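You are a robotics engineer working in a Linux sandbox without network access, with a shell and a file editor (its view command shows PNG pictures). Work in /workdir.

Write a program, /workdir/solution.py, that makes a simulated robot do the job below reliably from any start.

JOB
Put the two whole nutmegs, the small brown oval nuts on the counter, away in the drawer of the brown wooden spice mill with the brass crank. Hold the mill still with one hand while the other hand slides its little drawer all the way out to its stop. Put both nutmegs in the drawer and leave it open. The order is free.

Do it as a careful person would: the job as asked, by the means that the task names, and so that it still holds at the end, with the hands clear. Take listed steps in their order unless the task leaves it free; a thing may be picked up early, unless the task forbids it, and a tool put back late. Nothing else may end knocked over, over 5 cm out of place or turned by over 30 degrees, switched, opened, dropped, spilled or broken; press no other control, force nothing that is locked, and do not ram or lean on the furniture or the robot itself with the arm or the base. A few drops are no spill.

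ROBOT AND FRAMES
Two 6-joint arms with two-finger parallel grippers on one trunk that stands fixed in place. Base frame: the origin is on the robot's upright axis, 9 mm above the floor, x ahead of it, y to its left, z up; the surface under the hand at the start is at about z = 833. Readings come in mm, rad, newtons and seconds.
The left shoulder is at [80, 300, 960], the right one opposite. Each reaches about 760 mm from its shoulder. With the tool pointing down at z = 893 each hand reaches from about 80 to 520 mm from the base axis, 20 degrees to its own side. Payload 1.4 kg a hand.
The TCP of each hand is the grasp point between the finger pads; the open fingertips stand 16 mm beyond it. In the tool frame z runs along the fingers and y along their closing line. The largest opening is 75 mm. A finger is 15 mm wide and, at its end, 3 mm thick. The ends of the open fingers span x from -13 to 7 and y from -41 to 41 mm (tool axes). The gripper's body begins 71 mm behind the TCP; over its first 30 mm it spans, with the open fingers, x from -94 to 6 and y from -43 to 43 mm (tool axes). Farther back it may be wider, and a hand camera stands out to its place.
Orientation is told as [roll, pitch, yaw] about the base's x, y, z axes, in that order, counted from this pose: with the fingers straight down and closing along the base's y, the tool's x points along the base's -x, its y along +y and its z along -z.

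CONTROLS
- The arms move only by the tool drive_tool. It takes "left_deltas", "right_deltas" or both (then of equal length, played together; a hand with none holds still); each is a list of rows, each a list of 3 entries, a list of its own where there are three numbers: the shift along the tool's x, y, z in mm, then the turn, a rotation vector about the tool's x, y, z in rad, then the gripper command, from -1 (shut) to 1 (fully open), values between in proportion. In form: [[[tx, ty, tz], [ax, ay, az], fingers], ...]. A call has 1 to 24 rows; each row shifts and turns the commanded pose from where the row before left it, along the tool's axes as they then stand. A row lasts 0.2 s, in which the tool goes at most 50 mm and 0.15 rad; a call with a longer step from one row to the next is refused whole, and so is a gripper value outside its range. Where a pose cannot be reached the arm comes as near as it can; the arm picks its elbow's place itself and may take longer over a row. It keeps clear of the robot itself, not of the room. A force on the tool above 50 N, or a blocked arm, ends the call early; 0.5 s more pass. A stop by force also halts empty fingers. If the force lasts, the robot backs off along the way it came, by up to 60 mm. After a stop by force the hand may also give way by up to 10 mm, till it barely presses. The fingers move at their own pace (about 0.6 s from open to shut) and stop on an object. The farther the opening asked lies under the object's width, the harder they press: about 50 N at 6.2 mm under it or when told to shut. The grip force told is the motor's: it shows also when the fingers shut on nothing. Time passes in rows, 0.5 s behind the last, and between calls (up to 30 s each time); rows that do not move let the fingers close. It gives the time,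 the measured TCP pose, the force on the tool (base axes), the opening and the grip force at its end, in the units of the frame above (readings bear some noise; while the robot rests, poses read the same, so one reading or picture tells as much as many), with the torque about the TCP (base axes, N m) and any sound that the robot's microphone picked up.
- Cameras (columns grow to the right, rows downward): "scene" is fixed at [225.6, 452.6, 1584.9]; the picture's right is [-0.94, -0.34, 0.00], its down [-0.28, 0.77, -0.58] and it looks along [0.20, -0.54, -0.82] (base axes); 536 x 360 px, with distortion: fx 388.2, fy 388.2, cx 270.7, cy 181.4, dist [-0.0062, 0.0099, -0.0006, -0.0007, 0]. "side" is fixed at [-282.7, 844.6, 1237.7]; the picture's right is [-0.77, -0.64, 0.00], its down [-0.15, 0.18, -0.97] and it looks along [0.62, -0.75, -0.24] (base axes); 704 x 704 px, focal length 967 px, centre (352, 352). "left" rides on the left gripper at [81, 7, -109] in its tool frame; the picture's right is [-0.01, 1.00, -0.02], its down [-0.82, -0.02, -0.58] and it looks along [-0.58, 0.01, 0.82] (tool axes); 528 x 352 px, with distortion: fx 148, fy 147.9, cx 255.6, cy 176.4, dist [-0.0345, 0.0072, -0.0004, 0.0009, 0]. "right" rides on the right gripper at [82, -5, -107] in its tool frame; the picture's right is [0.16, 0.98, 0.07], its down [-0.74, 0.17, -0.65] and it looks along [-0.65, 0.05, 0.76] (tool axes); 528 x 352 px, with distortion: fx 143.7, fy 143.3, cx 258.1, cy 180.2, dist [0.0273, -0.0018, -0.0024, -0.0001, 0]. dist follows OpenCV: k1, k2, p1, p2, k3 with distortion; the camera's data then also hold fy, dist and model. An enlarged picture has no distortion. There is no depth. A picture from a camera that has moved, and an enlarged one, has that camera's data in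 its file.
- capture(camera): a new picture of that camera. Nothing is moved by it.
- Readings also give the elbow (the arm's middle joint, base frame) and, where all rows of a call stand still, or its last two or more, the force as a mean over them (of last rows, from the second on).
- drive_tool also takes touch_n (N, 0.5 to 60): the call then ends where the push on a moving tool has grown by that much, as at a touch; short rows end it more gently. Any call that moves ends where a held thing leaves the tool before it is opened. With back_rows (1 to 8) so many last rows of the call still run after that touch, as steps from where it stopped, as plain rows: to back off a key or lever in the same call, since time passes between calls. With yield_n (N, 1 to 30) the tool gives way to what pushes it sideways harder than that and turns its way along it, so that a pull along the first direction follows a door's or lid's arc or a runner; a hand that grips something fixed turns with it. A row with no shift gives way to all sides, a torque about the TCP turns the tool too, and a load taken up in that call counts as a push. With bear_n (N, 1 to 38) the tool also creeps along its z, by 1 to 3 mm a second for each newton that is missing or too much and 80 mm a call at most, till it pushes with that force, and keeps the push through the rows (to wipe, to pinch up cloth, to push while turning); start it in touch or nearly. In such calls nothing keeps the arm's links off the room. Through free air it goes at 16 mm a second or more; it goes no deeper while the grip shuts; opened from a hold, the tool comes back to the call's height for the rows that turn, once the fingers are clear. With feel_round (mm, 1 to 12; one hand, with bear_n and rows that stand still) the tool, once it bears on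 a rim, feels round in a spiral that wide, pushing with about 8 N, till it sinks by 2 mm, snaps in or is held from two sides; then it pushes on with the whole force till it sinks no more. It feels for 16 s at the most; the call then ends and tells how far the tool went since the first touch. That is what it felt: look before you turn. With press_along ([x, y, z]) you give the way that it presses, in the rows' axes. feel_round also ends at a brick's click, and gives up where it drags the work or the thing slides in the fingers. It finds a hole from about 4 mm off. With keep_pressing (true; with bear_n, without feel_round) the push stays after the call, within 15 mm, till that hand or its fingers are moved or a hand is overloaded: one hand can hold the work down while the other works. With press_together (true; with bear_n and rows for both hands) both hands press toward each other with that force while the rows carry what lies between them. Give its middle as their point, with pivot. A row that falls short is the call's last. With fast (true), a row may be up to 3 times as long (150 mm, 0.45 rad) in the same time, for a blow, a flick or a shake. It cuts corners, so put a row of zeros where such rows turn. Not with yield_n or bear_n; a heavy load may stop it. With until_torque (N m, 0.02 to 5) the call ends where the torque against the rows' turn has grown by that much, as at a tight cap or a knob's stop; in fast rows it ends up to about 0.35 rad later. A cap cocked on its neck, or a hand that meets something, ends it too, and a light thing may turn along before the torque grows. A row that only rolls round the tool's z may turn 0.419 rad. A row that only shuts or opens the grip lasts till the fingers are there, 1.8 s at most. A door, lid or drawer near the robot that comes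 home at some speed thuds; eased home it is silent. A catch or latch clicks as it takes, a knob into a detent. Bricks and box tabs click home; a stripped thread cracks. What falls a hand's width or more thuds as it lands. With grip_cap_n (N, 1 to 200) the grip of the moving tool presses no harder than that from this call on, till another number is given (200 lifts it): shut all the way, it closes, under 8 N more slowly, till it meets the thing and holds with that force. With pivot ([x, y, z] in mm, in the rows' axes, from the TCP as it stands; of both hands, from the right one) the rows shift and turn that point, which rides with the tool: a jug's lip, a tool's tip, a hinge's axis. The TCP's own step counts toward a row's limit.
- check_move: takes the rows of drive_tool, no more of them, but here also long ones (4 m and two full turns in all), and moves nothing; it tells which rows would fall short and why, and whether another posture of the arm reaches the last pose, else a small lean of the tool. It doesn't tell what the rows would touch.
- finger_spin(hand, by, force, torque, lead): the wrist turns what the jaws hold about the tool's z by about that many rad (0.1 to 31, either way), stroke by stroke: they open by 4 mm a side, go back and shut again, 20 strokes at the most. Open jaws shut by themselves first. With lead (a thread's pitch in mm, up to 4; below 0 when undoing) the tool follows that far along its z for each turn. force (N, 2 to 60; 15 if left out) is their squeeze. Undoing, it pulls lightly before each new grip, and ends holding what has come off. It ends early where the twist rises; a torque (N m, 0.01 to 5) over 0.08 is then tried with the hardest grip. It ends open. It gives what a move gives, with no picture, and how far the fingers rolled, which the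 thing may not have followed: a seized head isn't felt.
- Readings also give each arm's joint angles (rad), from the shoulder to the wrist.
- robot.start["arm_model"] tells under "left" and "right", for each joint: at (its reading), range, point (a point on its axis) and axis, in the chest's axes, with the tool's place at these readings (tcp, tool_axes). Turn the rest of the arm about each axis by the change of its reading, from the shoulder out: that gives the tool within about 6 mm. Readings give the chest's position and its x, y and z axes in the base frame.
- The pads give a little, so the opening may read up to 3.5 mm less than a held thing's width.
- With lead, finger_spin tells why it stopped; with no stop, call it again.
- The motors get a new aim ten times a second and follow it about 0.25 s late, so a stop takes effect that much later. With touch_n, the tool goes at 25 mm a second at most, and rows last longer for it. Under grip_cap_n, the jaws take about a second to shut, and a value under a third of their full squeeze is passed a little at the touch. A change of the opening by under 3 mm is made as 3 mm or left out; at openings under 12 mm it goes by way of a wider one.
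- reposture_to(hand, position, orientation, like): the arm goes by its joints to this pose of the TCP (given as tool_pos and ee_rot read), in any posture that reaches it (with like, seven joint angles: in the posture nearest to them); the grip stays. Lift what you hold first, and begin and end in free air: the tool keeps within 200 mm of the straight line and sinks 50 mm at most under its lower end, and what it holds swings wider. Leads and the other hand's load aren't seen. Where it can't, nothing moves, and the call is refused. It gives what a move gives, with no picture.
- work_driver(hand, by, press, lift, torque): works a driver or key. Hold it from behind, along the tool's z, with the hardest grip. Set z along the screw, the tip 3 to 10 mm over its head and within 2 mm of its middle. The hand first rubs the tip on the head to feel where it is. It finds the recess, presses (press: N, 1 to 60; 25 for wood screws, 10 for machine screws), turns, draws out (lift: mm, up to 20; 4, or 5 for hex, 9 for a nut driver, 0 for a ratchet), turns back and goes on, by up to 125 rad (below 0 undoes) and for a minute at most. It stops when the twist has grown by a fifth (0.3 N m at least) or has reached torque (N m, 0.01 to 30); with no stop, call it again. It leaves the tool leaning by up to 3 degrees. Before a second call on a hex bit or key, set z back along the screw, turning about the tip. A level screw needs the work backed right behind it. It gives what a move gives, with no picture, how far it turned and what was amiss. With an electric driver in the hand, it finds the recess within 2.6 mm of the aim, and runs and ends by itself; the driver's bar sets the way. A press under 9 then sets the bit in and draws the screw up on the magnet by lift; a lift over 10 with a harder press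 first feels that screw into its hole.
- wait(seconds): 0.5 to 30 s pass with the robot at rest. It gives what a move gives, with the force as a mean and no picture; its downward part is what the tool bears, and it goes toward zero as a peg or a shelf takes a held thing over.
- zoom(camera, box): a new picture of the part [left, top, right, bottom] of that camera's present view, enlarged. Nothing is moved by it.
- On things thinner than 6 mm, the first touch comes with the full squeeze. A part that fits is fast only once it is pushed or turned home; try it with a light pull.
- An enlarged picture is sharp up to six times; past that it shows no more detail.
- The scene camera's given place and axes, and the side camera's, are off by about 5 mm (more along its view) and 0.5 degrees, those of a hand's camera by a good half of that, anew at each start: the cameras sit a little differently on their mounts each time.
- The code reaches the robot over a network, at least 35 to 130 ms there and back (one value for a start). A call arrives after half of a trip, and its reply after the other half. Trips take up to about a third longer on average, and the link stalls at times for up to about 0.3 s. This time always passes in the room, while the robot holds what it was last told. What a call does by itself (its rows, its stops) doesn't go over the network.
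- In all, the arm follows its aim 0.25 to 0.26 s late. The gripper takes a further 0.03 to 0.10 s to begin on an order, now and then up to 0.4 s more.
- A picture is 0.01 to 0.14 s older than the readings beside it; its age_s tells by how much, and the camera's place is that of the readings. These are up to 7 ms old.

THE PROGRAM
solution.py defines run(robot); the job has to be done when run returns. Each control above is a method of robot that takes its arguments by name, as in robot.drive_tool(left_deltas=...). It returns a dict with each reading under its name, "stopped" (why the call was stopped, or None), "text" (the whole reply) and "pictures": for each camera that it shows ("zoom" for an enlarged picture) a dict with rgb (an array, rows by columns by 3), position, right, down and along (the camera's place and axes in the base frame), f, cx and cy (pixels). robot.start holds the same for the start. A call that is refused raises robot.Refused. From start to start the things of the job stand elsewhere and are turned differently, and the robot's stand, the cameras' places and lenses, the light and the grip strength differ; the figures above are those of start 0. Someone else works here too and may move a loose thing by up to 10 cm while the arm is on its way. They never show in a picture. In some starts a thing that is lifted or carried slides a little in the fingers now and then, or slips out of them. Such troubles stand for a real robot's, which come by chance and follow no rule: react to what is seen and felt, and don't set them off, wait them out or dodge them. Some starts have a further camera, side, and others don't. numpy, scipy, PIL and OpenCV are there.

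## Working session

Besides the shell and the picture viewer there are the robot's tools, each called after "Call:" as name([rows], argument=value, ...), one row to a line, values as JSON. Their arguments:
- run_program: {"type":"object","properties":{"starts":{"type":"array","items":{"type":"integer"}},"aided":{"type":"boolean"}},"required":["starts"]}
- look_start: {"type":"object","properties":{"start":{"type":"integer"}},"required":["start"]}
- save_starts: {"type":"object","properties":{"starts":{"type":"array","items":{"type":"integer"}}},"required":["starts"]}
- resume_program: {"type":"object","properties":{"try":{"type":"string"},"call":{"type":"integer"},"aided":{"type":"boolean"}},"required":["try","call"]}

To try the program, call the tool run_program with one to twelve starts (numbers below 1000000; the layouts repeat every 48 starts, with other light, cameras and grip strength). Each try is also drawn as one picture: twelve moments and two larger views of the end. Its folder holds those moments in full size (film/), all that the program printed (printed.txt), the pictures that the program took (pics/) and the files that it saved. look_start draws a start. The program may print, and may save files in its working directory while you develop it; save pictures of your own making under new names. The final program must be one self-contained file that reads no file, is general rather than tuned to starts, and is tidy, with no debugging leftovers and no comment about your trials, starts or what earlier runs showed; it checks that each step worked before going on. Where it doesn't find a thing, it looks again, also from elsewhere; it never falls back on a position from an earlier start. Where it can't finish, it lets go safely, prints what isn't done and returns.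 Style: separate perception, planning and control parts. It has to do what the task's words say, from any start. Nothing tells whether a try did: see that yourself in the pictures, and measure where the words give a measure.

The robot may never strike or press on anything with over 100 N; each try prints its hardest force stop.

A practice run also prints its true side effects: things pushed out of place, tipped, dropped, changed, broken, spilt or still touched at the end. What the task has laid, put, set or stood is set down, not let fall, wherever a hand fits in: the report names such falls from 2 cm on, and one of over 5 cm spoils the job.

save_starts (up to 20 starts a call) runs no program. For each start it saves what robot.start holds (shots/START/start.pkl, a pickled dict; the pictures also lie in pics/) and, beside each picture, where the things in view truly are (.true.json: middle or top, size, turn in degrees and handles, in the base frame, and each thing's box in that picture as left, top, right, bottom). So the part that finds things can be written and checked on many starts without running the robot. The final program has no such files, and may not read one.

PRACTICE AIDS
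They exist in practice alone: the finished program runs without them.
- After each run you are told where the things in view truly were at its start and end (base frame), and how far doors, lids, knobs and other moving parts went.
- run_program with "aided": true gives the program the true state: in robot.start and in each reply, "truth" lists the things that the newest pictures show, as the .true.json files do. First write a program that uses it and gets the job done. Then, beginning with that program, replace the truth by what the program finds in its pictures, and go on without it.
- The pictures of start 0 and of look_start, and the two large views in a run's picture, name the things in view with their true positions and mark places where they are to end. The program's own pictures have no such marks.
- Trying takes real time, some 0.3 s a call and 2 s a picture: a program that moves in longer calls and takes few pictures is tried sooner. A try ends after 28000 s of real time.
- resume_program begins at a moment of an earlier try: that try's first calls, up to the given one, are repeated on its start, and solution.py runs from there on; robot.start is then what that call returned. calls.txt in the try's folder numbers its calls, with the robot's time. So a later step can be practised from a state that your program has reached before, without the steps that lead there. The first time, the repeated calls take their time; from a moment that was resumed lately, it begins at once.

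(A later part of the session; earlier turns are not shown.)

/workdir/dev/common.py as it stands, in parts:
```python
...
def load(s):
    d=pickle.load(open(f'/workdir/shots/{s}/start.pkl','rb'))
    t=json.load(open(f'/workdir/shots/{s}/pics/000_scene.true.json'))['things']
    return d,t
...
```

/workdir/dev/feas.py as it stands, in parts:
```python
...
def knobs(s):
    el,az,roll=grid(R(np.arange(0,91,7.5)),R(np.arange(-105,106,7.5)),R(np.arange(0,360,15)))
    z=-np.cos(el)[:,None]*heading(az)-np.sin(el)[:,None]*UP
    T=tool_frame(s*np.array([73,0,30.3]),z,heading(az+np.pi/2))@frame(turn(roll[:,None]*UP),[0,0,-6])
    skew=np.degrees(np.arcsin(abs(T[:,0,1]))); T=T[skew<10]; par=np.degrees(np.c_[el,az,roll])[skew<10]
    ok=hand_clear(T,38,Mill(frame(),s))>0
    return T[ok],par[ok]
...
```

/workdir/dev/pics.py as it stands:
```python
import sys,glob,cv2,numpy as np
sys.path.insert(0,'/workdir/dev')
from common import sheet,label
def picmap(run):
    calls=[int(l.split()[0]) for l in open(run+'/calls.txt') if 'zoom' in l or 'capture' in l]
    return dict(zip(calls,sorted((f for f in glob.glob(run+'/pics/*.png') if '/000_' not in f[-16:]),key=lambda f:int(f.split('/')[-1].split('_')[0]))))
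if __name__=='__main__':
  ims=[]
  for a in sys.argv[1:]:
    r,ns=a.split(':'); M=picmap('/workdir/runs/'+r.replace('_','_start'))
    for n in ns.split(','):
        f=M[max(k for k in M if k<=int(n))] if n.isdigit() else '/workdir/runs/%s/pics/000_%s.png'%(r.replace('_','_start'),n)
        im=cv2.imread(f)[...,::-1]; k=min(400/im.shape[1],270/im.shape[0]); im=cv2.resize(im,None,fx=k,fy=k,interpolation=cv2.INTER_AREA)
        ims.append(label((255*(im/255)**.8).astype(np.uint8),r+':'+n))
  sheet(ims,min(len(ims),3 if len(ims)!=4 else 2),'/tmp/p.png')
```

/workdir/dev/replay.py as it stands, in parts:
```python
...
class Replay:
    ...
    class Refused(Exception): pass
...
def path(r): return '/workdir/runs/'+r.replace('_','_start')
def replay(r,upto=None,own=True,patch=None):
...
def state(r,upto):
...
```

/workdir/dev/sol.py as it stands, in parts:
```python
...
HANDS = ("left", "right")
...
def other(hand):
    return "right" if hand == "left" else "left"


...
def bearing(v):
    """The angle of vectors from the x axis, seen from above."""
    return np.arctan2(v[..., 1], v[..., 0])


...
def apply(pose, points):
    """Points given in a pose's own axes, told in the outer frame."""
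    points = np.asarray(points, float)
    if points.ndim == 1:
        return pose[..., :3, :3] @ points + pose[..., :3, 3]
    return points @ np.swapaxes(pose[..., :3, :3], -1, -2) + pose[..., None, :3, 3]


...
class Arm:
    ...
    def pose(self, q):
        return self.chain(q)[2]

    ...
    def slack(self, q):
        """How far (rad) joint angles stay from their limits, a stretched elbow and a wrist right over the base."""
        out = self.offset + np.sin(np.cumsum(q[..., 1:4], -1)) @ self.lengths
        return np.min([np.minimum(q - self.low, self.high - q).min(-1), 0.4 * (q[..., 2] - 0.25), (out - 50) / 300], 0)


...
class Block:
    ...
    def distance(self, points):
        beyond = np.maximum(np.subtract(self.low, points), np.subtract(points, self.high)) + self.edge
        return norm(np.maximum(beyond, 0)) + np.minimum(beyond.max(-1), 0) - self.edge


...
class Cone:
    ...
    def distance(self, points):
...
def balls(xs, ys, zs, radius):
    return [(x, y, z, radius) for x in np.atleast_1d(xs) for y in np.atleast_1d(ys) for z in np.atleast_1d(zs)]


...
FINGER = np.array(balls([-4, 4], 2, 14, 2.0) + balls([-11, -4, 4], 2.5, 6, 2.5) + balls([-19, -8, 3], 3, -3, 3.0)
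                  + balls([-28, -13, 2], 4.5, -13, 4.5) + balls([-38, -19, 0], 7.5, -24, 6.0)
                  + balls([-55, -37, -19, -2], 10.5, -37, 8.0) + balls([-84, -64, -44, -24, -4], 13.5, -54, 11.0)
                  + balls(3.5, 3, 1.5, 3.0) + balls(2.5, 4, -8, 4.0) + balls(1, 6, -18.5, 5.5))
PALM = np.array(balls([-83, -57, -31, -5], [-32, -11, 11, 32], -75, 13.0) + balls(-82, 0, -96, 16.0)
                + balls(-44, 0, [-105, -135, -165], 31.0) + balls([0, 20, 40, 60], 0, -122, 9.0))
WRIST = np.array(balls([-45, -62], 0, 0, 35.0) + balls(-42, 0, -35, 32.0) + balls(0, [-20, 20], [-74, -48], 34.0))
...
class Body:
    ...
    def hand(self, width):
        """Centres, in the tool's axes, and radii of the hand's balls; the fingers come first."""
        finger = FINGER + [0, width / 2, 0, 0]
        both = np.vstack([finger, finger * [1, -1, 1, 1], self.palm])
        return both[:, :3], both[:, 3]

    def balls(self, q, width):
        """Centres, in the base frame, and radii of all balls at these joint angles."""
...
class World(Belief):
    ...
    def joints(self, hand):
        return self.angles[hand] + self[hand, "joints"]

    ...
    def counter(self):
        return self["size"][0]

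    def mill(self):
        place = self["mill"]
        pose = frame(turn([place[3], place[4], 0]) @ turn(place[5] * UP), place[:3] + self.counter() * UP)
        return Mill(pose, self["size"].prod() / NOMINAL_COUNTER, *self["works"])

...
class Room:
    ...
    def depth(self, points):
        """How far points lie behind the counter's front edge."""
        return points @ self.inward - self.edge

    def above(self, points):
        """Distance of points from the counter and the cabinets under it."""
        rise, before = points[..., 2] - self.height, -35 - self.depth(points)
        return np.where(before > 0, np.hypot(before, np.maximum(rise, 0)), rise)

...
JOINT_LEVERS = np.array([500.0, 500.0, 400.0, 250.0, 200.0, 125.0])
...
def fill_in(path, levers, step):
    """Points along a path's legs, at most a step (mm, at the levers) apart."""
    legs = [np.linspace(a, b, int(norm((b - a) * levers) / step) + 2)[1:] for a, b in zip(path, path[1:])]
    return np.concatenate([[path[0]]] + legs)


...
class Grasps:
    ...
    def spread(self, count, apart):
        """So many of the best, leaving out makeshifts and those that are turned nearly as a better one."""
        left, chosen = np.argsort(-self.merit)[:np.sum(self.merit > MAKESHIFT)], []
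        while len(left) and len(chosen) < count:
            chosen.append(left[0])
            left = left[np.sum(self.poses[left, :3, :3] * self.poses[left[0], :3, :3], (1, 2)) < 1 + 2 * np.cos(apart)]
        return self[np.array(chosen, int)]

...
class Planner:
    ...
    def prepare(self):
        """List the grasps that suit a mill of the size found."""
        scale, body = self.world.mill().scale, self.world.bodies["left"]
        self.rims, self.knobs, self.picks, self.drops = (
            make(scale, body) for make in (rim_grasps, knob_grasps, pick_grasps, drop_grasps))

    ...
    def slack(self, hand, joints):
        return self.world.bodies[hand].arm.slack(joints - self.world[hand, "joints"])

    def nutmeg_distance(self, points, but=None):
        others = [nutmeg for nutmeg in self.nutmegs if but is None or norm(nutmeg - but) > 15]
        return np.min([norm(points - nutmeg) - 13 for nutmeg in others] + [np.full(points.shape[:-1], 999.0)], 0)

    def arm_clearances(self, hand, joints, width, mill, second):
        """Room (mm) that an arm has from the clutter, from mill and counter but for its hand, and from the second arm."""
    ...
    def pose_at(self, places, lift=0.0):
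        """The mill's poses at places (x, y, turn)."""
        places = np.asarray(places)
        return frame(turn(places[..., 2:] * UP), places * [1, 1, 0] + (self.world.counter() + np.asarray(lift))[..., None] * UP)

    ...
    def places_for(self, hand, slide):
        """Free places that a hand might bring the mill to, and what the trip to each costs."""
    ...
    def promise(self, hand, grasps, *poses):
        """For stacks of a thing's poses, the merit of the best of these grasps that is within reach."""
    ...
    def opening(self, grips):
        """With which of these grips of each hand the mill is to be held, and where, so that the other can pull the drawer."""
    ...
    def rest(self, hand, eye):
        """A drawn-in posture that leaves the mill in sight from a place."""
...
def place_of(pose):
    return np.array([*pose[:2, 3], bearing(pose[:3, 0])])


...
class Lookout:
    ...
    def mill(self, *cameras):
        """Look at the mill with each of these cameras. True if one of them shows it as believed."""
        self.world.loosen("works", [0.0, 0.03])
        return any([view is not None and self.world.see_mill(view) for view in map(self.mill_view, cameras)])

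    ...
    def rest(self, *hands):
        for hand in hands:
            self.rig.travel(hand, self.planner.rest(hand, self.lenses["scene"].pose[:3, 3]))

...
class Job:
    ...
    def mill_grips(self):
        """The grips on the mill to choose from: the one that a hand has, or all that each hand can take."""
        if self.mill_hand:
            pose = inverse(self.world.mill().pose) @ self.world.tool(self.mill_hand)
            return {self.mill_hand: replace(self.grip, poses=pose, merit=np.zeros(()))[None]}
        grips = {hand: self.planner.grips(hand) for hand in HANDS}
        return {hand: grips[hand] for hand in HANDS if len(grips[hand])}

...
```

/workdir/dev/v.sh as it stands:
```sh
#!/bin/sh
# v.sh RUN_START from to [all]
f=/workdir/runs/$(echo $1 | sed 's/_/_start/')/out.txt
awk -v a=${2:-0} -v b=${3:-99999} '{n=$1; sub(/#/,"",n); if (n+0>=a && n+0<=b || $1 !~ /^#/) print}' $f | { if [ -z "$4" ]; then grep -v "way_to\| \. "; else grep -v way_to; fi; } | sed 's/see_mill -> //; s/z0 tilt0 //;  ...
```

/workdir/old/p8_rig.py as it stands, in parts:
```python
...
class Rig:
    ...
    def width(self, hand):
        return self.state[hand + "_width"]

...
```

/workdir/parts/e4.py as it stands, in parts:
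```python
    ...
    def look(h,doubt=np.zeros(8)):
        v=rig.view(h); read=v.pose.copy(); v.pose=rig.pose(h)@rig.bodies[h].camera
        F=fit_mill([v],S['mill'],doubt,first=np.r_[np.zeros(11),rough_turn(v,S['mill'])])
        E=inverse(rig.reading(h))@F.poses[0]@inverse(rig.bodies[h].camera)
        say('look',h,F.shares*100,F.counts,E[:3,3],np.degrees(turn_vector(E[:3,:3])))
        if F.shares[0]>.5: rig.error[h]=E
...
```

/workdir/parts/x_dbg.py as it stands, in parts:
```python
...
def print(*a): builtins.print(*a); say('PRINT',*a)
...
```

```bash
cd /workdir && cat dev/replay.py dev/t_pk.py; cat parts/x_dbg.py; ls runs | tail -30
```

```text
import os; os.environ['OPENBLAS_NUM_THREADS']='1'
from common import *
from pics import picmap
import types,sys
class Stop(BaseException): pass
class Replay:
    replayed=True
    class Refused(Exception): pass
    def __init__(s,run,upto=None):
        s.log=pickle.load(open(run+'/log.pkl','rb')); s.start=s.log[0][2]; s.k=0; s.pics=picmap(run); s.upto=upto or len(s.log)-1
    def __getattr__(s,name):
        def call(**kw):
            if s.k>=s.upto: raise Stop('end')
            s.k+=1; n,k,R=s.log[s.k]
            if n!=name or k.get('camera')!=kw.get('camera'): raise Stop('diverged at %d'%s.k)
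            if s.k in s.pics: R={**R,'pictures':{c:{**p,'rgb':cv2.imread(s.pics[s.k])[...,::-1].copy()} for c,p in R['pictures'].items()}}
            return R
        return call
def path(r): return '/workdir/runs/'+r.replace('_','_start')
def replay(r,upto=None,own=True,patch=None):
    "re-run a try offline (own: with the program it was made with) up to a call; gives the module and the job"
    os.chdir('/tmp'); S=types.ModuleType('sol'); sys.modules['sol']=S
    exec(compile(open((path(r) if own else '/workdir')+'/solution.py').read(),'solution.py','exec'),S.__dict__)
    jobs=[]; init=S.Job.__init__
    def i2(s,robot): jobs.append(s); init(s,robot)
    S.Job.__init__=i2
    if patch: patch(S)
    try: S.run(Replay(path(r),upto))
    except Stop as e:
        if str(e)!='end': print(e)
    return S,jobs[0]
def state(r,upto):
    "the job of a try at a call, with the present code's classes"
    f='/tmp/st_%s_%d.pkl'%(r,upto)
    if not os.path.exists(f):
        keep=sys.modules.get('sol'); S,job=replay(r,upto); job.rig.robot=None; pickle.dump(job,open(f,'wb')); del sys.modules['sol']
        if keep: sys.modules['sol']=keep
    import lib
    return pickle.load(open(f,'rb'))
from replay import *
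r,n=sys.argv[1].split(':')
job=state(r,int(n))
from lib import *
P,w=job.planner,job.world
a=w.bodies['left'].arm; print(a.low,a.high,a.lengths,a.base,a.centre,a.offset)
print('mill',place_of(w.mill().pose),w.mill().scale,w.counter(),'inward',P.room.inward,'nuts',P.nutmegs)
for nut in P.nutmegs:
  for h in HANDS:
    place=frame(position=nut); sl=P.reach(h,P.picks,place); g=P.picks[sl>.02]
    print(h,'dist',norm((nut-w.bodies[h].arm.base)[:2]),'reachable',len(g),'depth',P.room.depth(nut))
    if len(g):
        tools=np.array([place@g.before(s) for s in (0,1)])
        c=P.arm_clearances(h,P.solve(h,tools),g.width,w.mill(),None).min(1)
        print('   ok by constraint',(c>0).sum(1),'all',(c>0).all(0).sum(),'best',c[:,c.min(0).argmax()],'pick',len(P.pick(h,nut)),P.pick(h,nut).best(),'free',P.free_picks([nut]))

import pickle, builtins, time, traceback
np.set_printoptions(precision=1,suppress=True,linewidth=200)
_out=open("out.txt","w"); SPY=None; _depth=[0]
def say(*a): builtins.print(' '*_depth[0]+'#%d'%(len(SPY.log)-1 if SPY else 0),*a,file=_out,flush=True)
def print(*a): builtins.print(*a); say('PRINT',*a)
def things(r):
    T=r.get('truth',[]); return T['things'] if isinstance(T,dict) else T
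class Spy:
    def __init__(s,robot): s.r=robot; s.start=robot.start; s.Refused=robot.Refused; s.log=[('start',{},robot.start)]; s.last=robot.start
    def __getattr__(s,name):
        def call(**kw):
            R=getattr(s.r,name)(**kw); s.log.append((name,kw,{**R,'pictures':{c:{k:v for k,v in p.items() if k!='rgb'} for c,p in R['pictures'].items()}})); s.last=R
            if name=='drive_tool':
                for h in HANDS:
                    if h+'_deltas' in kw:
                        extra=[l for l in R['text'].split('\n') if not l.startswith(('t:','left_','right_','chest')) and 'joints allow' not in l]
                        say('.' if not extra else '!','%s n%d t%.0f'%(h[0],len(kw[h+'_deltas']),R['t']),np.array(R[h+'_tool_pos']),'F',np.array(R[h+'_contact_force']),'w',R[h+'_width'],int(R[h+'_grip_force']),' | '.join(extra)[:200])
            return R
        return call
_pos=[None]
def mill_err(w):
    T=things(SPY.last); m=[o for o in T if o['name']=='spice mill']; M=w.mill()
    t='z%.0f tilt%.0f slide %.1f'%(w['mill'][2],np.degrees(norm(w['mill'][3:5])),M.slide)
    if m:
        m=m[0]; key=(m['centre'][:2],m['yaw'])
        if key!=_pos[0]: _pos[0]=key; t+=' @%d,%d,%d'%(*key[0],key[1])
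        t+=' ERR %s yaw%.0f (foot %d tilt %d) s%.3f'%(M.world([0,0,71.1])-m['centre'],np.degrees(wrap(bearing(M.pose[:3,0])-np.radians(m['yaw']-90))),m['foot_top_z'][0],m['tilt'],M.scale*142.2/m['size'][2])
    for o in T:
        if 'now' in o and 'mill' in o['name'] and o['now']: t+=' %s %.0f/%.0f'%(o['name'][11:],o['now'],o['shut_open'][1])
    return t
def spy_on(cls,name,before=None,after=None):
    f=getattr(cls,name)
    def g(s,*a,**k):
        if before: say(name,before(s,*a,**k))
        _depth[0]+=bool(before); t=time.process_time()
        try: r=f(s,*a,**k)
        finally: _depth[0]-=bool(before)
        if after: say(name,'->',after(s,r,*a,**k),'' if time.process_time()-t<3 else '[%.0fs]'%(time.process_time()-t))
        return r
    setattr(cls,name,g)
def _haul(P,H,*a):
    o=offset(H.places[-1],H.places[0]); return '%s m%.1f n%d d%d t%d%s'%(H.hand[0],H.grip.merit,len(H.places),norm(o[:2]),np.degrees(o[2]),'' if P.borne(H.places[-1]) else ' AIR')
def nut_err(p):
    N=[np.array(o['centre']) for o in things(SPY.last) if o['name']=='nutmeg']
    return min((p-n for n in N),key=norm) if N else p
_fits=[]
_fm=World.fit_mill
def _fit(s,v):
    r=_fm(s,v); _fits.append('%d/%.2f'%r[1:]); return r
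World.fit_mill=_fit
def _pop():
    t=' '.join(_fits); _fits.clear(); return t
for n in 'take_mill lift_mill carry_mill set_mill_down release_mill park_mill pull_drawer open_drawer pick_nutmeg bring_nutmeg recover inspect'.split():
    if hasattr(Job,n): spy_on(Job,n,lambda s,*a,**k:[x for x in a if isinstance(x,str)] or '')
spy_on(Job,'approach',lambda s,h,g,loc,*a,**k:'%s merit %.1f z%s y%s'%(h,g.merit,(loc()@g.poses)[:3,2],(loc()@g.poses)[:3,1]))
spy_on(Lookout,'survey',lambda s,*a:a)
spy_on(Lookout,'chart',None,lambda s,r,*a:[nut_err(n).round().tolist() for n in s.planner.nutmegs])
spy_on(Lookout,'lock_on',None,lambda s,r,c:'%s %s %s %s'%(c,r,_pop(),mill_err(s.world) if r else ''))
spy_on(Lookout,'nutmeg',None,lambda s,r,c:'%s %s'%(r,nut_err(s.world.nutmeg())))
spy_on(World,'see_mill',None,lambda s,r,v:'%s %s %s %s'%(v.camera,'ok' if r else 'NO',_pop(),mill_err(s) if r else ''))
spy_on(World,'see_drawer',None,lambda s,r,v:'%.1f'%s['works'][0])
spy_on(Planner,'opening',None,_haul); spy_on(Planner,'parking',None,_haul)
spy_on(Planner,'errand',None,lambda s,r:r); spy_on(Planner,'way_to',None,lambda s,r,h,*a:'%s %d'%(h,len(r)))
spy_on(Rig,'move',None,lambda s,r,h,t,*a,**k:'%.1f mm %.1f deg'%(r,np.degrees(gap(s.world.tool(h),t)[1])))
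spy_on(World,'feel_counter',lambda s,h:'believed %.1f over'%((apply(s.tool(h),s.bodies[h].hand(s.width[h])[0])[:,2]-s.bodies[h].hand(0)[1]).min()-s.counter()))
spy_on(Job,'pick_nutmeg',None,lambda s,r,h,n:'w %.1f'%(s.world.width[h]))
spy_on(Job,'put_nutmeg_in',None,lambda s,r:'spot %s'%(s.stowed[-1]/s.world.mill().scale-[0,0,25.3]))
spy_on(Lookout,'strays',None,lambda s,r:r)
spy_on(Planner,'clearing',None,lambda s,r:r)
_run=run
def run(robot):
    global SPY
    SPY=Spy(robot)
    try: _run(SPY); say('END t',[R['t'] for _,_,R in SPY.log if 't' in R][-1],'cpu %.0f'%time.process_time())
    except Exception: say('CRASH',traceback.format_exc()); builtins.print('CRASH')
    finally:
        if type(robot).__name__!='Replay': pickle.dump(SPY.log,open('log.pkl','wb'))
spy_on(Job,'answer_pull',None,lambda s,r,h:'%.1f'%s.answered)
016_start116
016_start117
016_start118
016_start119
016_start98
016_start99
017_start121
017_start122
017_start123
017_start124
017_start125
017_start126
017_start127
017_start128
017_start130
017_start134
017_start136
017_start141
018_start131
018_start132
018_start135
018_start137
018_start138
018_start139
018_start140
018_start142
018_start143
018_start163
018_start173
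018_start177
```

```bash
cd /workdir && grep -l "would meet" runs/*/out.txt; grep -ho "would meet [a-z' ]*" runs/*/out.txt | sort | uniq -c; cat > dev/t_two.py <<'E'
from replay import *
r,n=sys.argv[1].split(':')
job=state(r,int(n))
from lib import *
P,w=job.planner,job.world
names=['fing']*(2*len(FINGER))+['palm%d'%i for i in range(len(PALM))]+['cam']+['wrist%d'%i for i in range(len(WRIST))]+['fore%d'%i for i in range(6)]+['up%d'%i for i in range(6)]
for lab,J in (('true',{h:w.joints(h) for h in HANDS}),('motor',w.angles),('cmd',job.rig.command)):
    (a,ra),(b,rb)=(w.bodies[h].balls(J[h],w.width[h]) for h in HANDS)
    D=cdist(a,b)-ra[:,None]-rb
    k=np.argsort(D.ravel())[:6]
    print(lab,[(names[i//len(b)],names[i%len(b)],round(D.ravel()[i],1)) for i in k])
print({h:w.joints(h).round(2).tolist() for h in HANDS})
for h in HANDS:
    print(h,P.arm_clearances(h,w.joints(h)[None],w.width[h],w.mill(),w.balls(other(h))).ravel(),P.slack(h,w.joints(h)))
E
python dev/t_two.py 018_177:90; python dev/t_two.py 018_177:99; python dev/pics.py 018_177:96,97
```

```text
runs/014_start129/out.txt
runs/014_start133/out.txt
runs/018_start177/out.txt
      6 would meet the other arm
      1 would meet the robot's body
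Setback: the right hand stays 16 mm short of its aim.
true [('cam', 'palm22', np.float64(24.8)), ('cam', 'palm23', np.float64(26.7)), ('cam', 'palm21', np.float64(31.1)), ('cam', 'cam', np.float64(31.2)), ('cam', 'palm20', np.float64(43.3)), ('cam', 'wrist4', np.float64(46.6))]
motor [('cam', 'palm22', np.float64(28.9)), ('cam', 'palm21', np.float64(29.2)), ('cam', 'palm23', np.float64(36.0)), ('cam', 'palm12', np.float64(36.3)), ('cam', 'palm20', np.float64(37.0)), ('cam', 'wrist4', np.float64(42.5))]
cmd [('cam', 'palm20', np.float64(-10.6)), ('cam', 'palm21', np.float64(-4.6)), ('fing', 'fing', np.float64(-0.8)), ('fing', 'fing', np.float64(-0.6)), ('fing', 'fing', np.float64(-0.0)), ('palm15', 'fing', np.float64(0.1))]
{'left': [-0.73, 0.41, 0.91, 0.86, -0.62, -0.94], 'right': [0.93, 0.31, 1.78, -0.21, 0.58, -1.39]}
left [ 92.46  51.05 207.08  11.05] 0.26427871393939106
right [ 93.99  63.08 138.56  10.12] 0.6124756803345351
Setback: the right hand stays 16 mm short of its aim.
diverged at 92
true [('cam', 'palm22', np.float64(24.8)), ('cam', 'palm23', np.float64(26.7)), ('cam', 'palm21', np.float64(31.1)), ('cam', 'cam', np.float64(31.2)), ('cam', 'palm20', np.float64(43.3)), ('cam', 'wrist4', np.float64(46.6))]
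motor [('cam', 'palm22', np.float64(28.9)), ('cam', 'palm21', np.float64(29.2)), ('cam', 'palm23', np.float64(36.0)), ('cam', 'palm12', np.float64(36.3)), ('cam', 'palm20', np.float64(37.0)), ('cam', 'wrist4', np.float64(42.5))]
cmd [('cam', 'palm20', np.float64(-10.6)), ('cam', 'palm21', np.float64(-4.6)), ('fing', 'fing', np.float64(-0.8)), ('fing', 'fing', np.float64(-0.6)), ('fing', 'fing', np.float64(-0.0)), ('palm15', 'fing', np.float64(0.1))]
{'left': [-0.73, 0.41, 0.91, 0.86, -0.62, -0.94], 'right': [0.93, 0.31, 1.78, -0.21, 0.58, -1.39]}
left [ 92.46  51.05 207.08  11.05] 0.26427871393939106
right [ 93.99  63.08 138.56  10.12] 0.6124756803345351
```

```bash
cd /workdir && python - <<'E'
import re
s=open('dev/replay.py').read()
s=s.replace("            s.k+=1; n,k,R=s.log[s.k]\n","            if name=='reposture_to' and s.log[s.k+1][0]!=name: raise s.Refused('x')\n            s.k+=1; n,k,R=s.log[s.k]\n")
open('dev/replay.py','w').write(s)
E
rm /tmp/st_018_177_99.pkl; python dev/t_two.py 018_177:99; grep -n "would meet" runs/014_start133/out.txt runs/014_start129/out.txt | cut -c1-330; python - <<'E'
import pickle
L=pickle.load(open('/workdir/runs/018_start177/log.pkl','rb'))
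for k in (88,89,90): print([l for l in L[k][2]['text'].split('\n') if 'reach' in l])
E
```

```text
Setback: the right hand stays 16 mm short of its aim.
Setback: reposture_to was refused (x).
Setback: the right arm finds no free way.
true [('cam', 'cam', np.float64(24.6)), ('cam', 'palm23', np.float64(30.9)), ('cam', 'palm22', np.float64(34.8)), ('cam', 'palm21', np.float64(44.8)), ('cam', 'palm12', np.float64(48.9)), ('palm15', 'fing', np.float64(54.3))]
motor [('cam', 'palm12', np.float64(36.0)), ('cam', 'palm22', np.float64(36.4)), ('cam', 'palm23', np.float64(37.9)), ('cam', 'cam', np.float64(38.1)), ('cam', 'palm21', np.float64(41.7)), ('cam', 'palm13', np.float64(46.0))]
cmd [('palm22', 'palm12', np.float64(-0.3)), ('palm23', 'palm12', np.float64(4.8)), ('palm15', 'fing', np.float64(5.9)), ('fing', 'fing', np.float64(5.9)), ('cam', 'palm21', np.float64(6.4)), ('palm23', 'palm13', np.float64(7.3))]
{'left': [-0.73, 0.41, 0.91, 0.86, -0.62, -0.94], 'right': [0.99, 0.28, 1.81, -0.19, 0.64, -1.37]}
left [ 92.48  51.29 208.4    5.46] 0.26427871393939106
right [ 94.41  79.59 154.09   4.1 ] 0.6235134353974592
runs/014_start133/out.txt:182:  #124 ! l n9 t192 [ 419.3 -296.7  996.9] F [-0.5  3.5  1.7] w 21.8 51 left hand out of reach, approached as far as the arm can: row 4 (row 4: the arm would meet the robot's body; short by 4.0 mm and 0.017 rad) | stops so far: 1 | stopped in row 5 (left hand): the arm wa
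runs/014_start129/out.txt:143:  #104 ! r n6 t166 [ 432.1  130.1 1020.2] F [-4.2 -3.9  0.6] w 38.9 0 right hand out of reach, approached as far as the arm can: row 5 (row 5: the arm would meet the other arm; short by 4.0 mm and 0.0 rad)
runs/014_start129/out.txt:144:  #105 ! r n2 t166 [ 432.1  130.1 1020.2] F [-3.2 -3.6  0.5] w 38.9 0 right hand out of reach, approached as far as the arm can: row 1 (row 1: the arm would meet the other arm; short by 4.0 mm and 0.0 rad)
runs/014_start129/out.txt:145:  #106 ! r n2 t167 [ 432.1  130.1 1020.2] F [-2.2 -3.7  0. ] w 38.9 0 right hand out of reach, approached as far as the arm can: row 1 (row 1: the arm would meet the other arm; short by 4.0 mm and 0.0 rad)
['right hand out of reach, approached as far as the arm can: row 3 (row 3: the arm would meet the other arm; short by 3.0 mm and 0.0 rad)']
['right hand out of reach, approached as far as the arm can: row 2 (row 2: the arm would meet the other arm; short by 3.0 mm and 0.0 rad)']
['right hand out of reach, approached as far as the arm can: row 2 (row 2: the arm would meet the other arm; short by 3.0 mm and 0.0 rad)']
```

View /tmp/p.png

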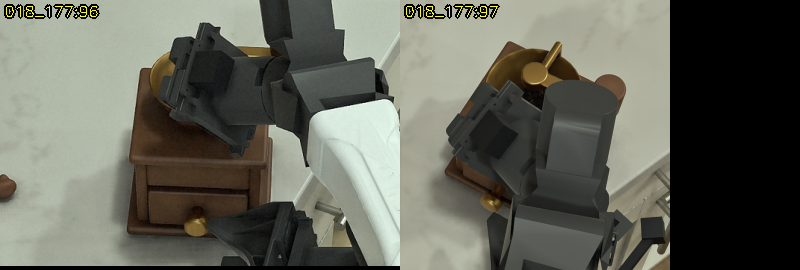

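```bash
cd /workdir && python dev/t_two.py 014_129:106 2>&1 | tail -6; cat > /tmp/t1.py <<'E'
import sys; sys.path.insert(0,'/workdir/dev')
from replay import *
job=state('018_177',99)
from lib import *
P,w=job.planner,job.world
h='right'
goal=P.rest(h,job.look.lenses['scene'].pose[:3,3]); print(goal)
body,mill,second=w.bodies[h],w.mill(),w.balls('left'); width=max(job.rig.opening[h],w.width[h])
centres,radii=body.hand(width)
def clearances(joints):
    points = apply(body.arm.pose(joints), centres)
    near = np.array([mill.distance(points), P.room.above(points), P.nutmeg_distance(points) + 8])
    return np.vstack([P.arm_clearances(h, joints, width, mill, second), (near - radii).min(-1) - 4, 500 * P.slack(h, joints)])
line=fill_in([w.joints(h),goal],JOINT_LEVERS,30.)
print(width, job.exits.keys()); print(clearances(line).round().T)
E
python /tmp/t1.py; dev/v.sh 018_177 90 96 all | cut -c1-250
```

```text
true [('cam', 'palm22', np.float64(19.6)), ('cam', 'palm21', np.float64(22.3)), ('cam', 'palm23', np.float64(25.1)), ('cam', 'palm20', np.float64(32.0)), ('cam', 'cam', np.float64(35.8)), ('cam', 'palm12', np.float64(37.0))]
motor [('cam', 'palm21', np.float64(19.7)), ('cam', 'palm22', np.float64(22.8)), ('cam', 'palm20', np.float64(24.8)), ('cam', 'palm12', np.float64(25.9)), ('cam', 'wrist0', np.float64(32.8)), ('cam', 'palm23', np.float64(32.8))]
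cmd [('cam', 'palm20', np.float64(-22.8)), ('cam', 'palm21', np.float64(-5.5)), ('cam', 'palm18', np.float64(-5.2)), ('cam', 'palm17', np.float64(-1.4)), ('cam', 'palm19', np.float64(9.0)), ('palm15', 'fing', np.float64(12.0))]
{'left': [-0.59, 0.18, 1.15, 1.01, -0.82, -1.19], 'right': [1.01, 0.43, 1.63, -0.21, 0.29, -1.49]}
left [ 95.26  49.41 191.71  15.76] 0.3683251576935509
right [ 92.04  60.85 103.07  16.16] 0.551136424041713
[-0.2  -0.45  1.72  1.62  0.    0.  ]
49.0 dict_keys(['left'])
[[ 94.  80. 154.   4.  21.   5. 222. 312.]
 [ 95.  74. 151.  15.  14.   6. 214. 311.]
 [ 95.  59. 148.   5.  -3.   5. 210. 311.]
 [ 95.  45. 146.  -1. -21.   4. 208. 310.]
 [ 95.  65. 145. -12. -41.   3. 210. 309.]
 [ 96.  61. 145. -26. -40.   2. 214. 309.]
 [ 96.  60. 145. -37. -34.   0. 222. 308.]
 [ 96.  56. 146. -40. -26.  -1. 233. 307.]
 [ 96.  46. 148. -31. -16.  -2. 245. 307.]
 [ 96.  38. 152. -19.  -7.  -3. 260. 306.]
 [ 96.  33. 158. -11.   1.  -3. 269. 305.]
 [ 96.  32. 167.   3.  10.  -4. 279. 305.]
 [ 96.  35. 178.  18.  18.  -4. 291. 304.]
 [ 96.  42. 193.  28.  27.  -5. 302. 304.]
 [ 96.  46. 211.  39.  38.  -4. 313. 303.]
 [ 96.  54. 231.  51.  54.  -4. 325. 302.]
 [ 96.  63. 255.  64.  67.  -4. 337. 302.]
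 [ 96.  72. 280.  78.  64.  -0. 351. 301.]
 [ 95.  82. 308.  91.  67.   9. 365. 300.]
 [ 95.  92. 338. 104.  79.  22. 379. 300.]
 [ 95. 104. 363. 118.  91.  33. 394. 299.]
 [ 95. 117. 373. 131. 104.  46. 409. 299.]
 [ 94. 131. 384. 143. 118.  62. 424. 290.]
 [ 94. 145. 395. 155. 132.  79. 439. 259.]
 [ 94. 159. 408. 166. 146.  97. 454. 228.]
 [ 93. 173. 420. 178. 161. 111. 469. 196.]
 [ 93. 187. 431. 189. 175. 124. 483. 165.]
 [ 93. 201. 444. 200. 190. 134. 498. 134.]
 [ 92. 215. 457. 210. 204. 144. 512. 103.]
 [ 92. 228. 471. 220. 218. 155. 526.  71.]]
 #90 ! r n5 t143 [455.8 21.1 1021.2] F [-2.9 -2.4 -0.9] w 38.8 0 right hand out of reach, approached as far as the arm can: row 2 (row 2: the arm would meet the other arm; short by 3.0 mm an
 #90 15.7 mm 0.3 
#90 PRINT Setback: the right hand stays 16 mm short of its aim.
#90 recover 
#91 PRINT Setback: reposture_to was refused (it found no way there; nothing moved).
#91 recover 
 #93  r n1 t147 [455.8 21.1 1021.2] F [-2.4 -3.3 0.3] w 38.8 0 
 #94  r n3 t148 [457 21.3 1021.5] F [-1.7 -2 1.3] w 49.0 0 
 #95  r n6 t150 [431.1 29.1 1023.1] F [4.9 5.4 -1.5] w 49.0 0 
 #95 4.5 mm 0.3 
 #95 answer_pull -> 0.0 
 #96 scene 85/0.97 [5.7 -2.2 -2.4] 
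```

```bash
cd /workdir && cat dev/t_open.py; for d in runs/01[34678]_*; do s=${d##*start}; echo "L$((s%48)) ${d#runs/} $(grep -m1 'opening ->' $d/out.txt | cut -c1-80)"; done | sort -V | awk '{printf "%s\n",$0}' | sed 's/_start/_/; s/opening ->//' | column -c 200; ls /tmp/st_* | wc -l
```

```text
import sys; sys.path.insert(0,'/workdir/dev')
from replay import *
import time
np.set_printoptions(precision=2,suppress=True,linewidth=170)
for a in sys.argv[1:]:
    r,n=a.split(':'); job=state(r,int(n)); import sol as S
    P=job.planner; w=job.world; P.prepare(); print(a,'mill',S.place_of(w.mill().pose),'counter',w.counter())
    G=job.mill_grips(); print({h:(len(g),round(g.best(),2)) for h,g in G.items()})
    for h in G:
        sl=P.reach(h,P.rims,w.mill().pose); print(h,'reach',(sl>0.02).sum(),sl.max().round(3),'pull',len(P.pull(h,w.mill())))
    t=time.time()
    try: H=P.opening(G); print(H.hand,H.grip.merit,np.array(H.places))
    except S.Failure as e: print(e)
    print('%.1fs'%(time.time()-t))
30bash: column: command not found
```

```bash
cd /workdir && cat parts/p5_room.py
```

```text
def spot_nutmegs(view, mill, height):
    """Pixels and places of the small brown ovals that a picture shows lying free on the counter."""
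    blue = view.tone[..., 2]
    free = (view.clear > 0) & ~view.silhouette(mill, 3.0)
    free[[0, -1]], free[:, [0, -1]] = False, False
    labels, _ = ndimage.label((view.brown > 0.3) & (blue < 0.45) & free)
    radius = NUTMEG * mill.scale
    found = []
    for label, box in enumerate(ndimage.find_objects(labels), 1):
        middle = np.array([box[1].start + box[1].stop - 1, box[0].start + box[0].stop - 1]) / 2
        place = view.meet(middle, height + radius)
        if np.hypot(place[0], abs(place[1]) - 300) > 1000:
            continue
        span = int(2.5 * np.abs(view.project(place + radius * np.eye(3)) - middle).max()) + 3
        window = tuple(slice(max(part.start - span, 0), part.stop + span) for part in box)
        seed = labels[window] == label
        dark, ground = np.percentile(blue[window][seed], 50), np.percentile(blue[window][free[window]], 65)
        patches, _ = ndimage.label((blue[window] < 0.58 * dark + 0.42 * ground) & free[window])
        blob = patches == max(np.bincount(patches[seed]).argmax(), 1)
        if blob.sum() < 8 or blob.sum() > blob[1:-1, 1:-1].sum() or ground < max(0.35, 2 * dark):
            continue
        red, green, _ = view.tone[window][blob].mean(0)
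        if red > 2.05 * green or view.brown[window][blob].mean() < 0.35:
            continue
        apart = ndimage.distance_transform_edt(~blob)
        ring = view.tone[window][(apart > 0.15 * span) & (apart < 0.4 * span) & free[window]]
        plain = (ring[:, 2] > 0.6 * ground) & (ring.max(1) < 1.3 * ring.min(1))
        if np.mean(~free[window][apart == 1]) > 0.15 or plain.sum() <= 0.8 * len(ring):
            continue
        pixels = np.argwhere(blob)[:, ::-1] + [window[1].start, window[0].start]
        cloud = view.rays(pixels.astype(float)) * norm(place - view.pose[:3, 3]) / radius
        spread, axes = np.linalg.eigh(np.cov(cloud.T))
        halves = ((cloud - cloud.mean(0)) @ axes[:, 2] > 0) & (spread[2] > 0.72)
        for half in np.unique(halves):
            narrow, long = 2 * np.sqrt(np.abs(np.linalg.eigvalsh(np.cov(cloud[halves == half].T, ddof=0))[1:]))
            if 0.68 < narrow < 1.35 and long < 1.7:
                found.append(pixels[halves == half].mean(0))
    found = np.array([pixel for k, pixel in enumerate(found) if all(norm(pixel - seen) > 3 for seen in found[:k])])
    return found.reshape(-1, 2), view.meet(found.reshape(-1, 2), height + radius)


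def track_nutmeg(view, mill, place):
    """The pixel of a nutmeg that lies close to a place, though partly hidden; None if there is none."""
    radius = NUTMEG * mill.scale
    across, down = np.meshgrid(*[np.arange(-36.0, 37)] * 2)
    facing = tool_frame(place, place - view.pose[:3, 3], view.pose[:3, 1])
    pixels = view.project(apply(facing, np.stack([across, down, 0 * down], -1)))
    usable = view.shows(pixels) & (sample(view.silhouette(mill, 1.5).astype(np.float32), pixels) < 0.5)
    brown = sample(ramp(view.brown, 0.15, 0.45) * ramp(view.tone[..., 2], 0.55, 0.4), pixels)
    apart = np.hypot(across, down)
    disc, ring = apart[18:-18, 18:-18] < radius, np.abs(apart[18:-18, 18:-18] - 1.5 * radius) < 0.25 * radius
    score = (cv2.filter2D((2.0 * brown - 1) * usable, -1, disc / disc.sum())
             - 1.5 * cv2.filter2D(1.0 * brown * usable, -1, ring / ring.sum()) - apart / 150 - (apart > 16))
    return pixels.reshape(-1, 2)[score.argmax()] if score.max() > 0.2 else None


def compact_hulls(mask):
    """The convex hulls of a mask's compact blobs; they take in the pale flanks that merge with the counter."""
    count, labels, stats, _ = cv2.connectedComponentsWithStats(mask.astype(np.uint8))
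    hulls = np.zeros(mask.shape, np.uint8)
    for label in range(1, count):
        _, _, width, height, area = stats[label]
        if area > 60 and max(width, height) < 0.35 * min(mask.shape):
            hull = cv2.convexHull(cv2.findNonZero((labels == label).astype(np.uint8)))
            if cv2.contourArea(hull) < 3.5 * area:
                cv2.fillConvexPoly(hulls, hull, 1)
    return hulls > 0


def counter_marks(view, mill, height):
    """1 where a picture shows bare counter (large, even, whitish patches), -1 where another thing, 0 if unsure."""
    logs = np.log(view.tone)
    light = cv2.GaussianBlur(logs.mean(-1), (0, 0), 0.7)
    tint = cv2.GaussianBlur(logs - logs.mean(-1, keepdims=True), (0, 0), 1.3)
    change = np.hypot(*np.gradient(light)) + 2.5 * norm(np.hypot(*np.gradient(tint, axis=(0, 1))))
    whitish = (light > -1.1) & (norm(tint) < 0.13) & (view.clear > 0)
    limit = max(0.024, 2.6 * np.percentile(change[whitish], 30)) if whitish.any() else 0.0
    labels, count = ndimage.label(ndimage.binary_opening(whitish & (change < limit), np.ones((3, 3))))
    spots = view.project(np.stack(grid(np.arange(-300.0, 1100, 10), np.arange(-1200.0, 1200, 10), [height]), -1))
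    column, row = np.round(spots[view.shows(spots)]).astype(int).T
    large = np.bincount(labels[row, column], minlength=count + 1) > 400
    large[0] = False
    bare, even = (ndimage.binary_dilation(mask, np.ones((5, 5))) & whitish for mask in (large[labels], labels > 0))
    covered = ~(even | (view.clear == 0) | view.silhouette(mill, 10.0))
    return ((bare & ~compact_hulls(covered)) * 1.0 - covered).astype(np.float32)


class Room:
    """What stands in the way: the counter up to its front edge, all on it that was not seen through, and the robot's stand."""

    CELL = 10.0
    STAND = (Block((-115, -435, 0), (155, 435, 860)), Block((-85, -35, 0), (-15, 35, 1500), 30.0),
             Block((-110, -125, 1465), (170, 125, 1650)))

    def __init__(self, sights, mill, height, nutmegs):
        self.height = height
        self.origin = np.array([-300.0, -1100.0, height])
        self.sights = sights
        cells = self.origin + self.CELL * np.stack(np.meshgrid(range(131), range(221), [0], indexing="ij"), -1)[:, :, 0]
        bare, covered = self.votes(cells)
        self.inward, self.edge = self.front_edge(np.sqrt(bare / (bare + covered + 0.1)), bare + covered > 0, mill)
        self.proven = self.depth(mill.pose[:3, 3])
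        solid = (bare <= 0.22 * covered) & (self.depth(cells) > 25)
        solid &= MILL["plinth"].distance(mill.local(cells)) > np.where(covered > 0, 25, 90)
        for nutmeg in nutmegs:
            solid &= norm(cells - nutmeg) > 34
        solid = ndimage.binary_opening(solid, np.ones((3, 3)))
        bare, covered = self.votes(cells[solid][:, None] + self.CELL * np.arange(int(29 * mill.scale))[:, None] * UP)
        self.tops = np.full(solid.shape, -1)
        self.tops[solid] = np.cumsum(np.where(bare > 0.22 * covered, -1, 1), 1).argmax(1) + 1
        real = (self.tops > 7) | ndimage.binary_erosion(solid, np.ones((5, 5)))
        self.tops[~ndimage.binary_propagation(real, mask=solid)] = -1
        along = np.cross(UP, self.inward)
        ends = np.array([[60, 300, 0], [60, -300, 0], mill.pose[:3, 3]]) @ along
        beside = (cells @ along < ends.min() - 280) | (cells @ along > ends.max() + 280)
        self.tops[beside & (self.depth(cells) <= 25)] = 32
        levels = np.arange(64)
        cupboards = (self.depth(cells) > 270 * mill.scale)[..., None] & (levels > 43 * mill.scale)
        empty = (levels > self.tops[..., None]) & ~cupboards
        self.field = (ndimage.distance_transform_edt(empty) - 0.3).astype(np.float32) * self.CELL

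    def votes(self, points):
        """From how many places bare counter was seen behind these points, and from how many something else."""
        places = {}
        for view, marks in self.sights:
            pixels = view.project(points)
            key = id(view) if view.camera in HANDS else view.camera
            places[key] = places.get(key, 0) + sample(marks, pixels) * view.shows(pixels)
        return sum(vote > 0.4 for vote in places.values()), sum(vote < -0.4 for vote in places.values())

    def front_edge(self, share, seen, mill):
        """The line between robot and mill with the most bare counter behind it and the least before it."""
        angle, depth = grid(np.radians(np.arange(-110, 111, 1.0)), np.arange(40.0, 420, 5))
        inward = heading(angle)
        edge = inward @ mill.pose[:3, 3] - depth
        possible = edge > 60 * inward[:, 0] + 300 * np.abs(inward[:, 1]) + 50
        inward, edge, depth = inward[possible], edge[possible], depth[possible]
        line = (mill.pose[:3, 3] - depth[:, None] * inward)[:, None] + np.cross(UP, inward)[:, None] * np.arange(-450, 451, 30)[:, None]
        lean = ((share - 0.55) * seen).astype(np.float32)
        score = sum(np.sign(step) * sample(lean, (line + step * inward[:, None] - self.origin)[..., 1::-1] / self.CELL).sum(1)
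                    for step in (-40, -20, -6, 6, 20, 40))
        return inward[score.argmax()], edge[score.argmax()]

    def depth(self, points):
        """How far points lie behind the counter's front edge."""
        return points @ self.inward - self.edge

    def above(self, points):
        """Distance of points from the counter and the cabinets under it."""
        rise, before = points[..., 2] - self.height, -35 - self.depth(points)
        return np.where(before > 0, np.hypot(before, np.maximum(rise, 0)), rise)

    def distance(self, points):
        """Distance of points from all else."""
        index = np.moveaxis((points - self.origin) / self.CELL, -1, 0)
        nearest = ndimage.map_coordinates(self.field, index, order=1, mode="nearest")
        return np.min([nearest] + [part.distance(points) for part in self.STAND], 0)


def agreed_nutmegs(views, mill, height, least=0.0):
    """The places on the counter where most pictures show a nutmeg, best first."""
    sightings = [(place, view) for view in views for place in spot_nutmegs(view, mill, height)[1]]
    groups = []
    for place, view in sorted(sightings, key=lambda seen: unit(seen[0] - seen[1].pose[:3, 3])[2]):
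        misses = [norm(np.cross(group[0][0] - place, unit(place - view.pose[:3, 3])))
                  if all(view is not seen for _, seen in group) else np.inf for group in groups]
        if min(misses, default=np.inf) < 14:
            groups[np.argmin(misses)].append((place, view))
        else:
            groups.append([(place, view)])

    def support(group):
        pixels = [(view, view.project(group[0][0])) for view in views]
        bare = sum(view.shows(pixel) and sample(view.tone, pixel)[2] > 0.7 for view, pixel in pixels
                   if all(view is not seen for _, seen in group))
        return len(group) - 0.7 * bare

    return [group[0][0] for group in sorted(groups, key=support, reverse=True) if support(group) > least]
```

```bash
cd /workdir && for d in runs/01[34678]_*; do s=${d##*start}; echo "L$((s%48)) ${d#runs/} $(grep -m1 'opening ->' $d/out.txt | cut -c1-80)"; done | sort -V | sed 's/_start/_/; s/opening ->//; s/  */ /g' | grep -v "n1 d0" | paste - - 
```

```text
L3 016_99 #32 l m-0.2 n2 d271 t-59 	L6 013_54 #25 l m-0.6 n2 d30 t-90 
L8 016_104 #32 r m-0.1 n2 d85 t59 	L9 014_105 #27 r m-0.3 n2 d315 t135 AIR 
L10 014_106 #28 r m-0.1 n2 d60 t29 	L11 014_107 #27 r m-0.3 n2 d265 t29 AIR 
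L13 014_109 #25 r m-0.6 n2 d130 t59 	L14 016_110 #30 l m-0.2 n2 d360 t0 AIR 
L15 014_111 #28 r m-0.1 n2 d133 t75 	L17 014_113 
L18 016_114 #35 l m-0.2 n2 d104 t0 	L19 016_115 #28 r m-0.4 n2 d104 t29 
L19 018_163 #36 r m-0.8 n2 d104 t29 	L20 016_116 #31 l m-1.3 n7 d311 t-135 AIR 
L28 017_124 #35 l m-0.2 n2 d177 t-59 AIR 	L30 017_126 #36 r m-0.0 n2 d0 t29 
L33 013_81 	L33 014_129 #28 l m-0.9 n2 d177 t59 
L33 018_177 #36 l m-1.3 n2 d30 t30 	L34 017_130 #34 r m-0.2 n2 d90 t29 
L37 013_85 	L37 014_133 #23 r m-0.2 n9 d662 t45 AIR [4s]
L38 017_134 #32 r m-1.8 n10 d133 t29 	L40 017_136 #33 l m-0.4 n2 d356 t15 AIR 
L41 018_137 #33 l m-1.1 n2 d218 t-29 	L43 018_139 #36 l m-0.6 n2 d266 t15 AIR 
L47 018_143 #31 r m-0.9 n2 d317 t59 AIR 	
```

```bash
cd /workdir && cat > dev/t_air.py <<'E'
import sys; sys.path.insert(0,'/workdir/dev')
from replay import *
import time
for a in sys.argv[1:]:
    r,n=a.split(':'); job=state(r,int(n)); import sol as S
    np.set_printoptions(precision=2,suppress=True,linewidth=170)
    P=job.planner; w=job.world; P.prepare(); s=w.mill().scale
    print(a,'mill',S.place_of(w.mill().pose),'s %.2f counter %.0f'%(s,w.counter()),'inward %.0f'%np.degrees(S.bearing(P.room.inward)),'base depth',[round(float(P.room.depth(w.bodies[h].arm.base))) for h in S.HANDS],'proven %.0f'%P.room.proven)
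    G=job.mill_grips()
    for h in G:
        pl,cost=P.places_for(h,S.TRAVEL)
        pr=P.promise(S.other(h),P.knobs.spread(60,0.25),P.pose_at(pl))
        ok=np.isfinite(pr); d=P.room.depth(pl*[1,1,0])
        pr2=P.promise(h,G[h].spread(50,0.2),P.pose_at(pl[ok])); ok2=np.isfinite(pr2)
        print('  ',h,'deepest pullable %.0f'%d[ok].max(),'also held %.0f'%d[ok][ok2].max(initial=-999), pl[ok][ok2][d[ok][ok2].argmax()] if ok2.any() else '')
E
python dev/t_air.py 014_105:27 014_107:27 016_110:30 016_116:31 017_124:35 014_133:23 017_136:33 018_139:36 018_143:31 2>&1 | grep -v Setback
```

```text
014_105:27 mill [ 303.29 -609.77   -1.66] s 1.12 counter 944 inward -51 base depth [-665, -199] proven 190
   right deepest pullable 106 also held 78 [ 388.29 -389.77    0.7 ]
014_107:27 mill [ 337.99 -547.87   -0.13] s 1.15 counter 975 inward -41 base depth [-619, -226] proven 145
   right deepest pullable 177 also held 80 [ 557.99 -192.87    0.91]
016_110:30 mill [302.85 711.92  -1.33] s 1.15 counter 979 inward 96 base depth [-200, -797] proven 185
   left deepest pullable -80 also held -80 [302.85 446.92  -2.9 ]
016_116:31 mill [372.28 600.22   1.54] s 1.14 counter 968 inward 50 base depth [-207, -667] proven 220
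   left deepest pullable 122 also held 58 [592.28 200.22  -0.81]
017_124:35 mill [460.94 493.97   0.19] s 1.15 counter 973 inward 84 base depth [-170, -767] proven 65
   left deepest pullable 16 also held 16 [285.94 463.97  -1.12]
014_133:23 mill [ 244.1  -685.06   -2.63] s 1.14 counter 968 inward -39 base depth [-592, -214] proven 175
   right deepest pullable 174 also held 174 [ 644.1  -195.06   -2.89]
017_136:33 mill [374.99 731.24  -2.56] s 1.15 counter 983 inward 95 base depth [-207, -805] proven 205
   left deepest pullable -109 also held -109 [314.99 421.24  -3.09]
018_139:36 mill [454.45 639.66  -2.82] s 1.13 counter 949 inward 83 base depth [-165, -761] proven 220
   left deepest pullable 25 also held 25 [279.45 464.66  -2.82]
018_143:31 mill [ 535.22 -520.51   -0.45] s 1.12 counter 950 inward -40 base depth [-641, -256] proven 250
   right deepest pullable 102 also held 33 [ 360.22 -390.51    0.6 ]
```

```bash
cd /workdir && cat dev/t_pull.py; for r in 017_124 017_136 018_143 018_139 016_110 016_116 014_105 014_107 016_99; do echo "$r $(grep -m1 'approach' runs/${r/_/_start}/out.txt | cut -c1-100)"; done; python dev/ev.py 017_124 | head -1| cut -c1-300;  python dev/ev.py 017_136 | head -1| cut -c1-300;  python dev/ev.py 018_143 | head -1 | cut -c1-300
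```

```text
"steps of a pull"
import sys; sys.path.insert(0,'/workdir/dev')
from replay import *
import inspect
def things(r):
    T=r.get('truth',[]); return T['things'] if isinstance(T,dict) else T
def tau(S,j,h):
    w=j.world; m=w.mill(); T=w.tool(S.other(h)); F=j.rig.force(h); K=m.world(S.KNOB+[m.slide,0,0]); n=T[:3,1]@m.pose[:3,:3]
    return 'Fm %d,%d,%d'%tuple(F@m.pose[:3,:3])+' n %.1f,%.1f,%.1f tn %.2f w%.1f'%(*n,np.cross(K-S.apply(T,[-4,0,5]),F)@T[:3,1]/1000,w.width[S.other(h)])
def patch(S):
    f=S.Lookout.drawer
    def g(s,*c):
        r=f(s,*c); fr=inspect.currentframe().f_back
        if fr.f_code.co_name=='pull_to_stop':
            v=fr.f_locals; j=v['self']; T=[o for _,_,R in S.SPY.log[-4:] for o in things(R)]
            m=[o for o in T if o['name']=='spice mill'][-1:]; d=[o for o in T if o['name']=='spice mill drawer' and 'now' in o][-1:]
            print(len(S.SPY.log)-1,'give %.1f step %.0f gain %.1f F %.1f ans %.1f slide %.0f'%(v['give'],v['step'],v['gained'],j.rig.force(v['hand'])@v['axes'][:,0],j.answered,s.world.mill().slide),
                  tau(S,j,v['hand']),'TRUE',*['%.0f'%(64.3*o['now']/o['shut_open'][1]) for o in d],*['%d,%d,%d y%d t%d'%(*o['centre'],o['yaw'],o['tilt']) for o in m])
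        return r
    S.Lookout.drawer=g
for a in sys.argv[1:]:
    r,n=a.split(':'); print(r); replay(r,int(n),patch=patch)
017_124   #35 approach left merit -0.2 z[ 0.7  0.3 -0.7] y[0.1 0.9 0.5]
017_136   #33 approach left merit -0.4 z[ 0.9  0.1 -0.4] y[0.1 0.9 0.5]
018_143   #31 approach right merit -0.9 z[ 0.6 -0.4 -0.7] y[0.8 0.4 0.5]
018_139   #36 approach left merit -0.6 z[ 0.7  0.1 -0.7] y[0.4 0.8 0.5]
016_110   #30 approach left merit -0.2 z[ 0.6  0.4 -0.7] y[-0.   0.9  0.5]
016_116   #31 approach left merit -1.3 z[-0.1  0.8 -0.6] y[-0.8 -0.4 -0.5]
014_105   #27 approach right merit -0.3 z[-0.1 -0.8 -0.6] y[ 0.8 -0.4  0.5]
014_107   #27 approach right merit -0.3 z[ 0.8 -0.1 -0.6] y[0.5 0.8 0.5]
016_99   #32 approach left merit -0.2 z[ 0.6  0.5 -0.7] y[-0.2  0.9  0.5]
017_124 L28: survey7 take36 LIFT47 pull69(mill@71 13mm -10° tilt+11, drawer 74) LIFT126 down148 rel160 pick165 set180(fall 1) pick196 set211(fall 1) take228 LIFT242 down260 rel269 | #282 END t 389.2 cpu 68
017_136 L40: survey7 take34 LIFT45 pull72(mill@85 20mm +3°, drawer 75) LIFT165 down196 rel210 pick215 set228(fall 16) pick242 set256(fall 15) | #278 END t 348.3 cpu 55
018_143 L47: survey7 take32 LIFT42 pull66(mill@76 19mm +14° tilt+6, drawer 73) LIFT144(drawer -17) BACK145(mill@145 164mm -138° tilt+19) rel172 BACK201 BACK250 BACK299 BACK348 BACK397 BACK446 BACK495 BACK544 BACK593 take642 BACK644 BACK694 BACK743 BACK792 BACK841 BACK890 BACK939 BACK988 | #144 Setba
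```

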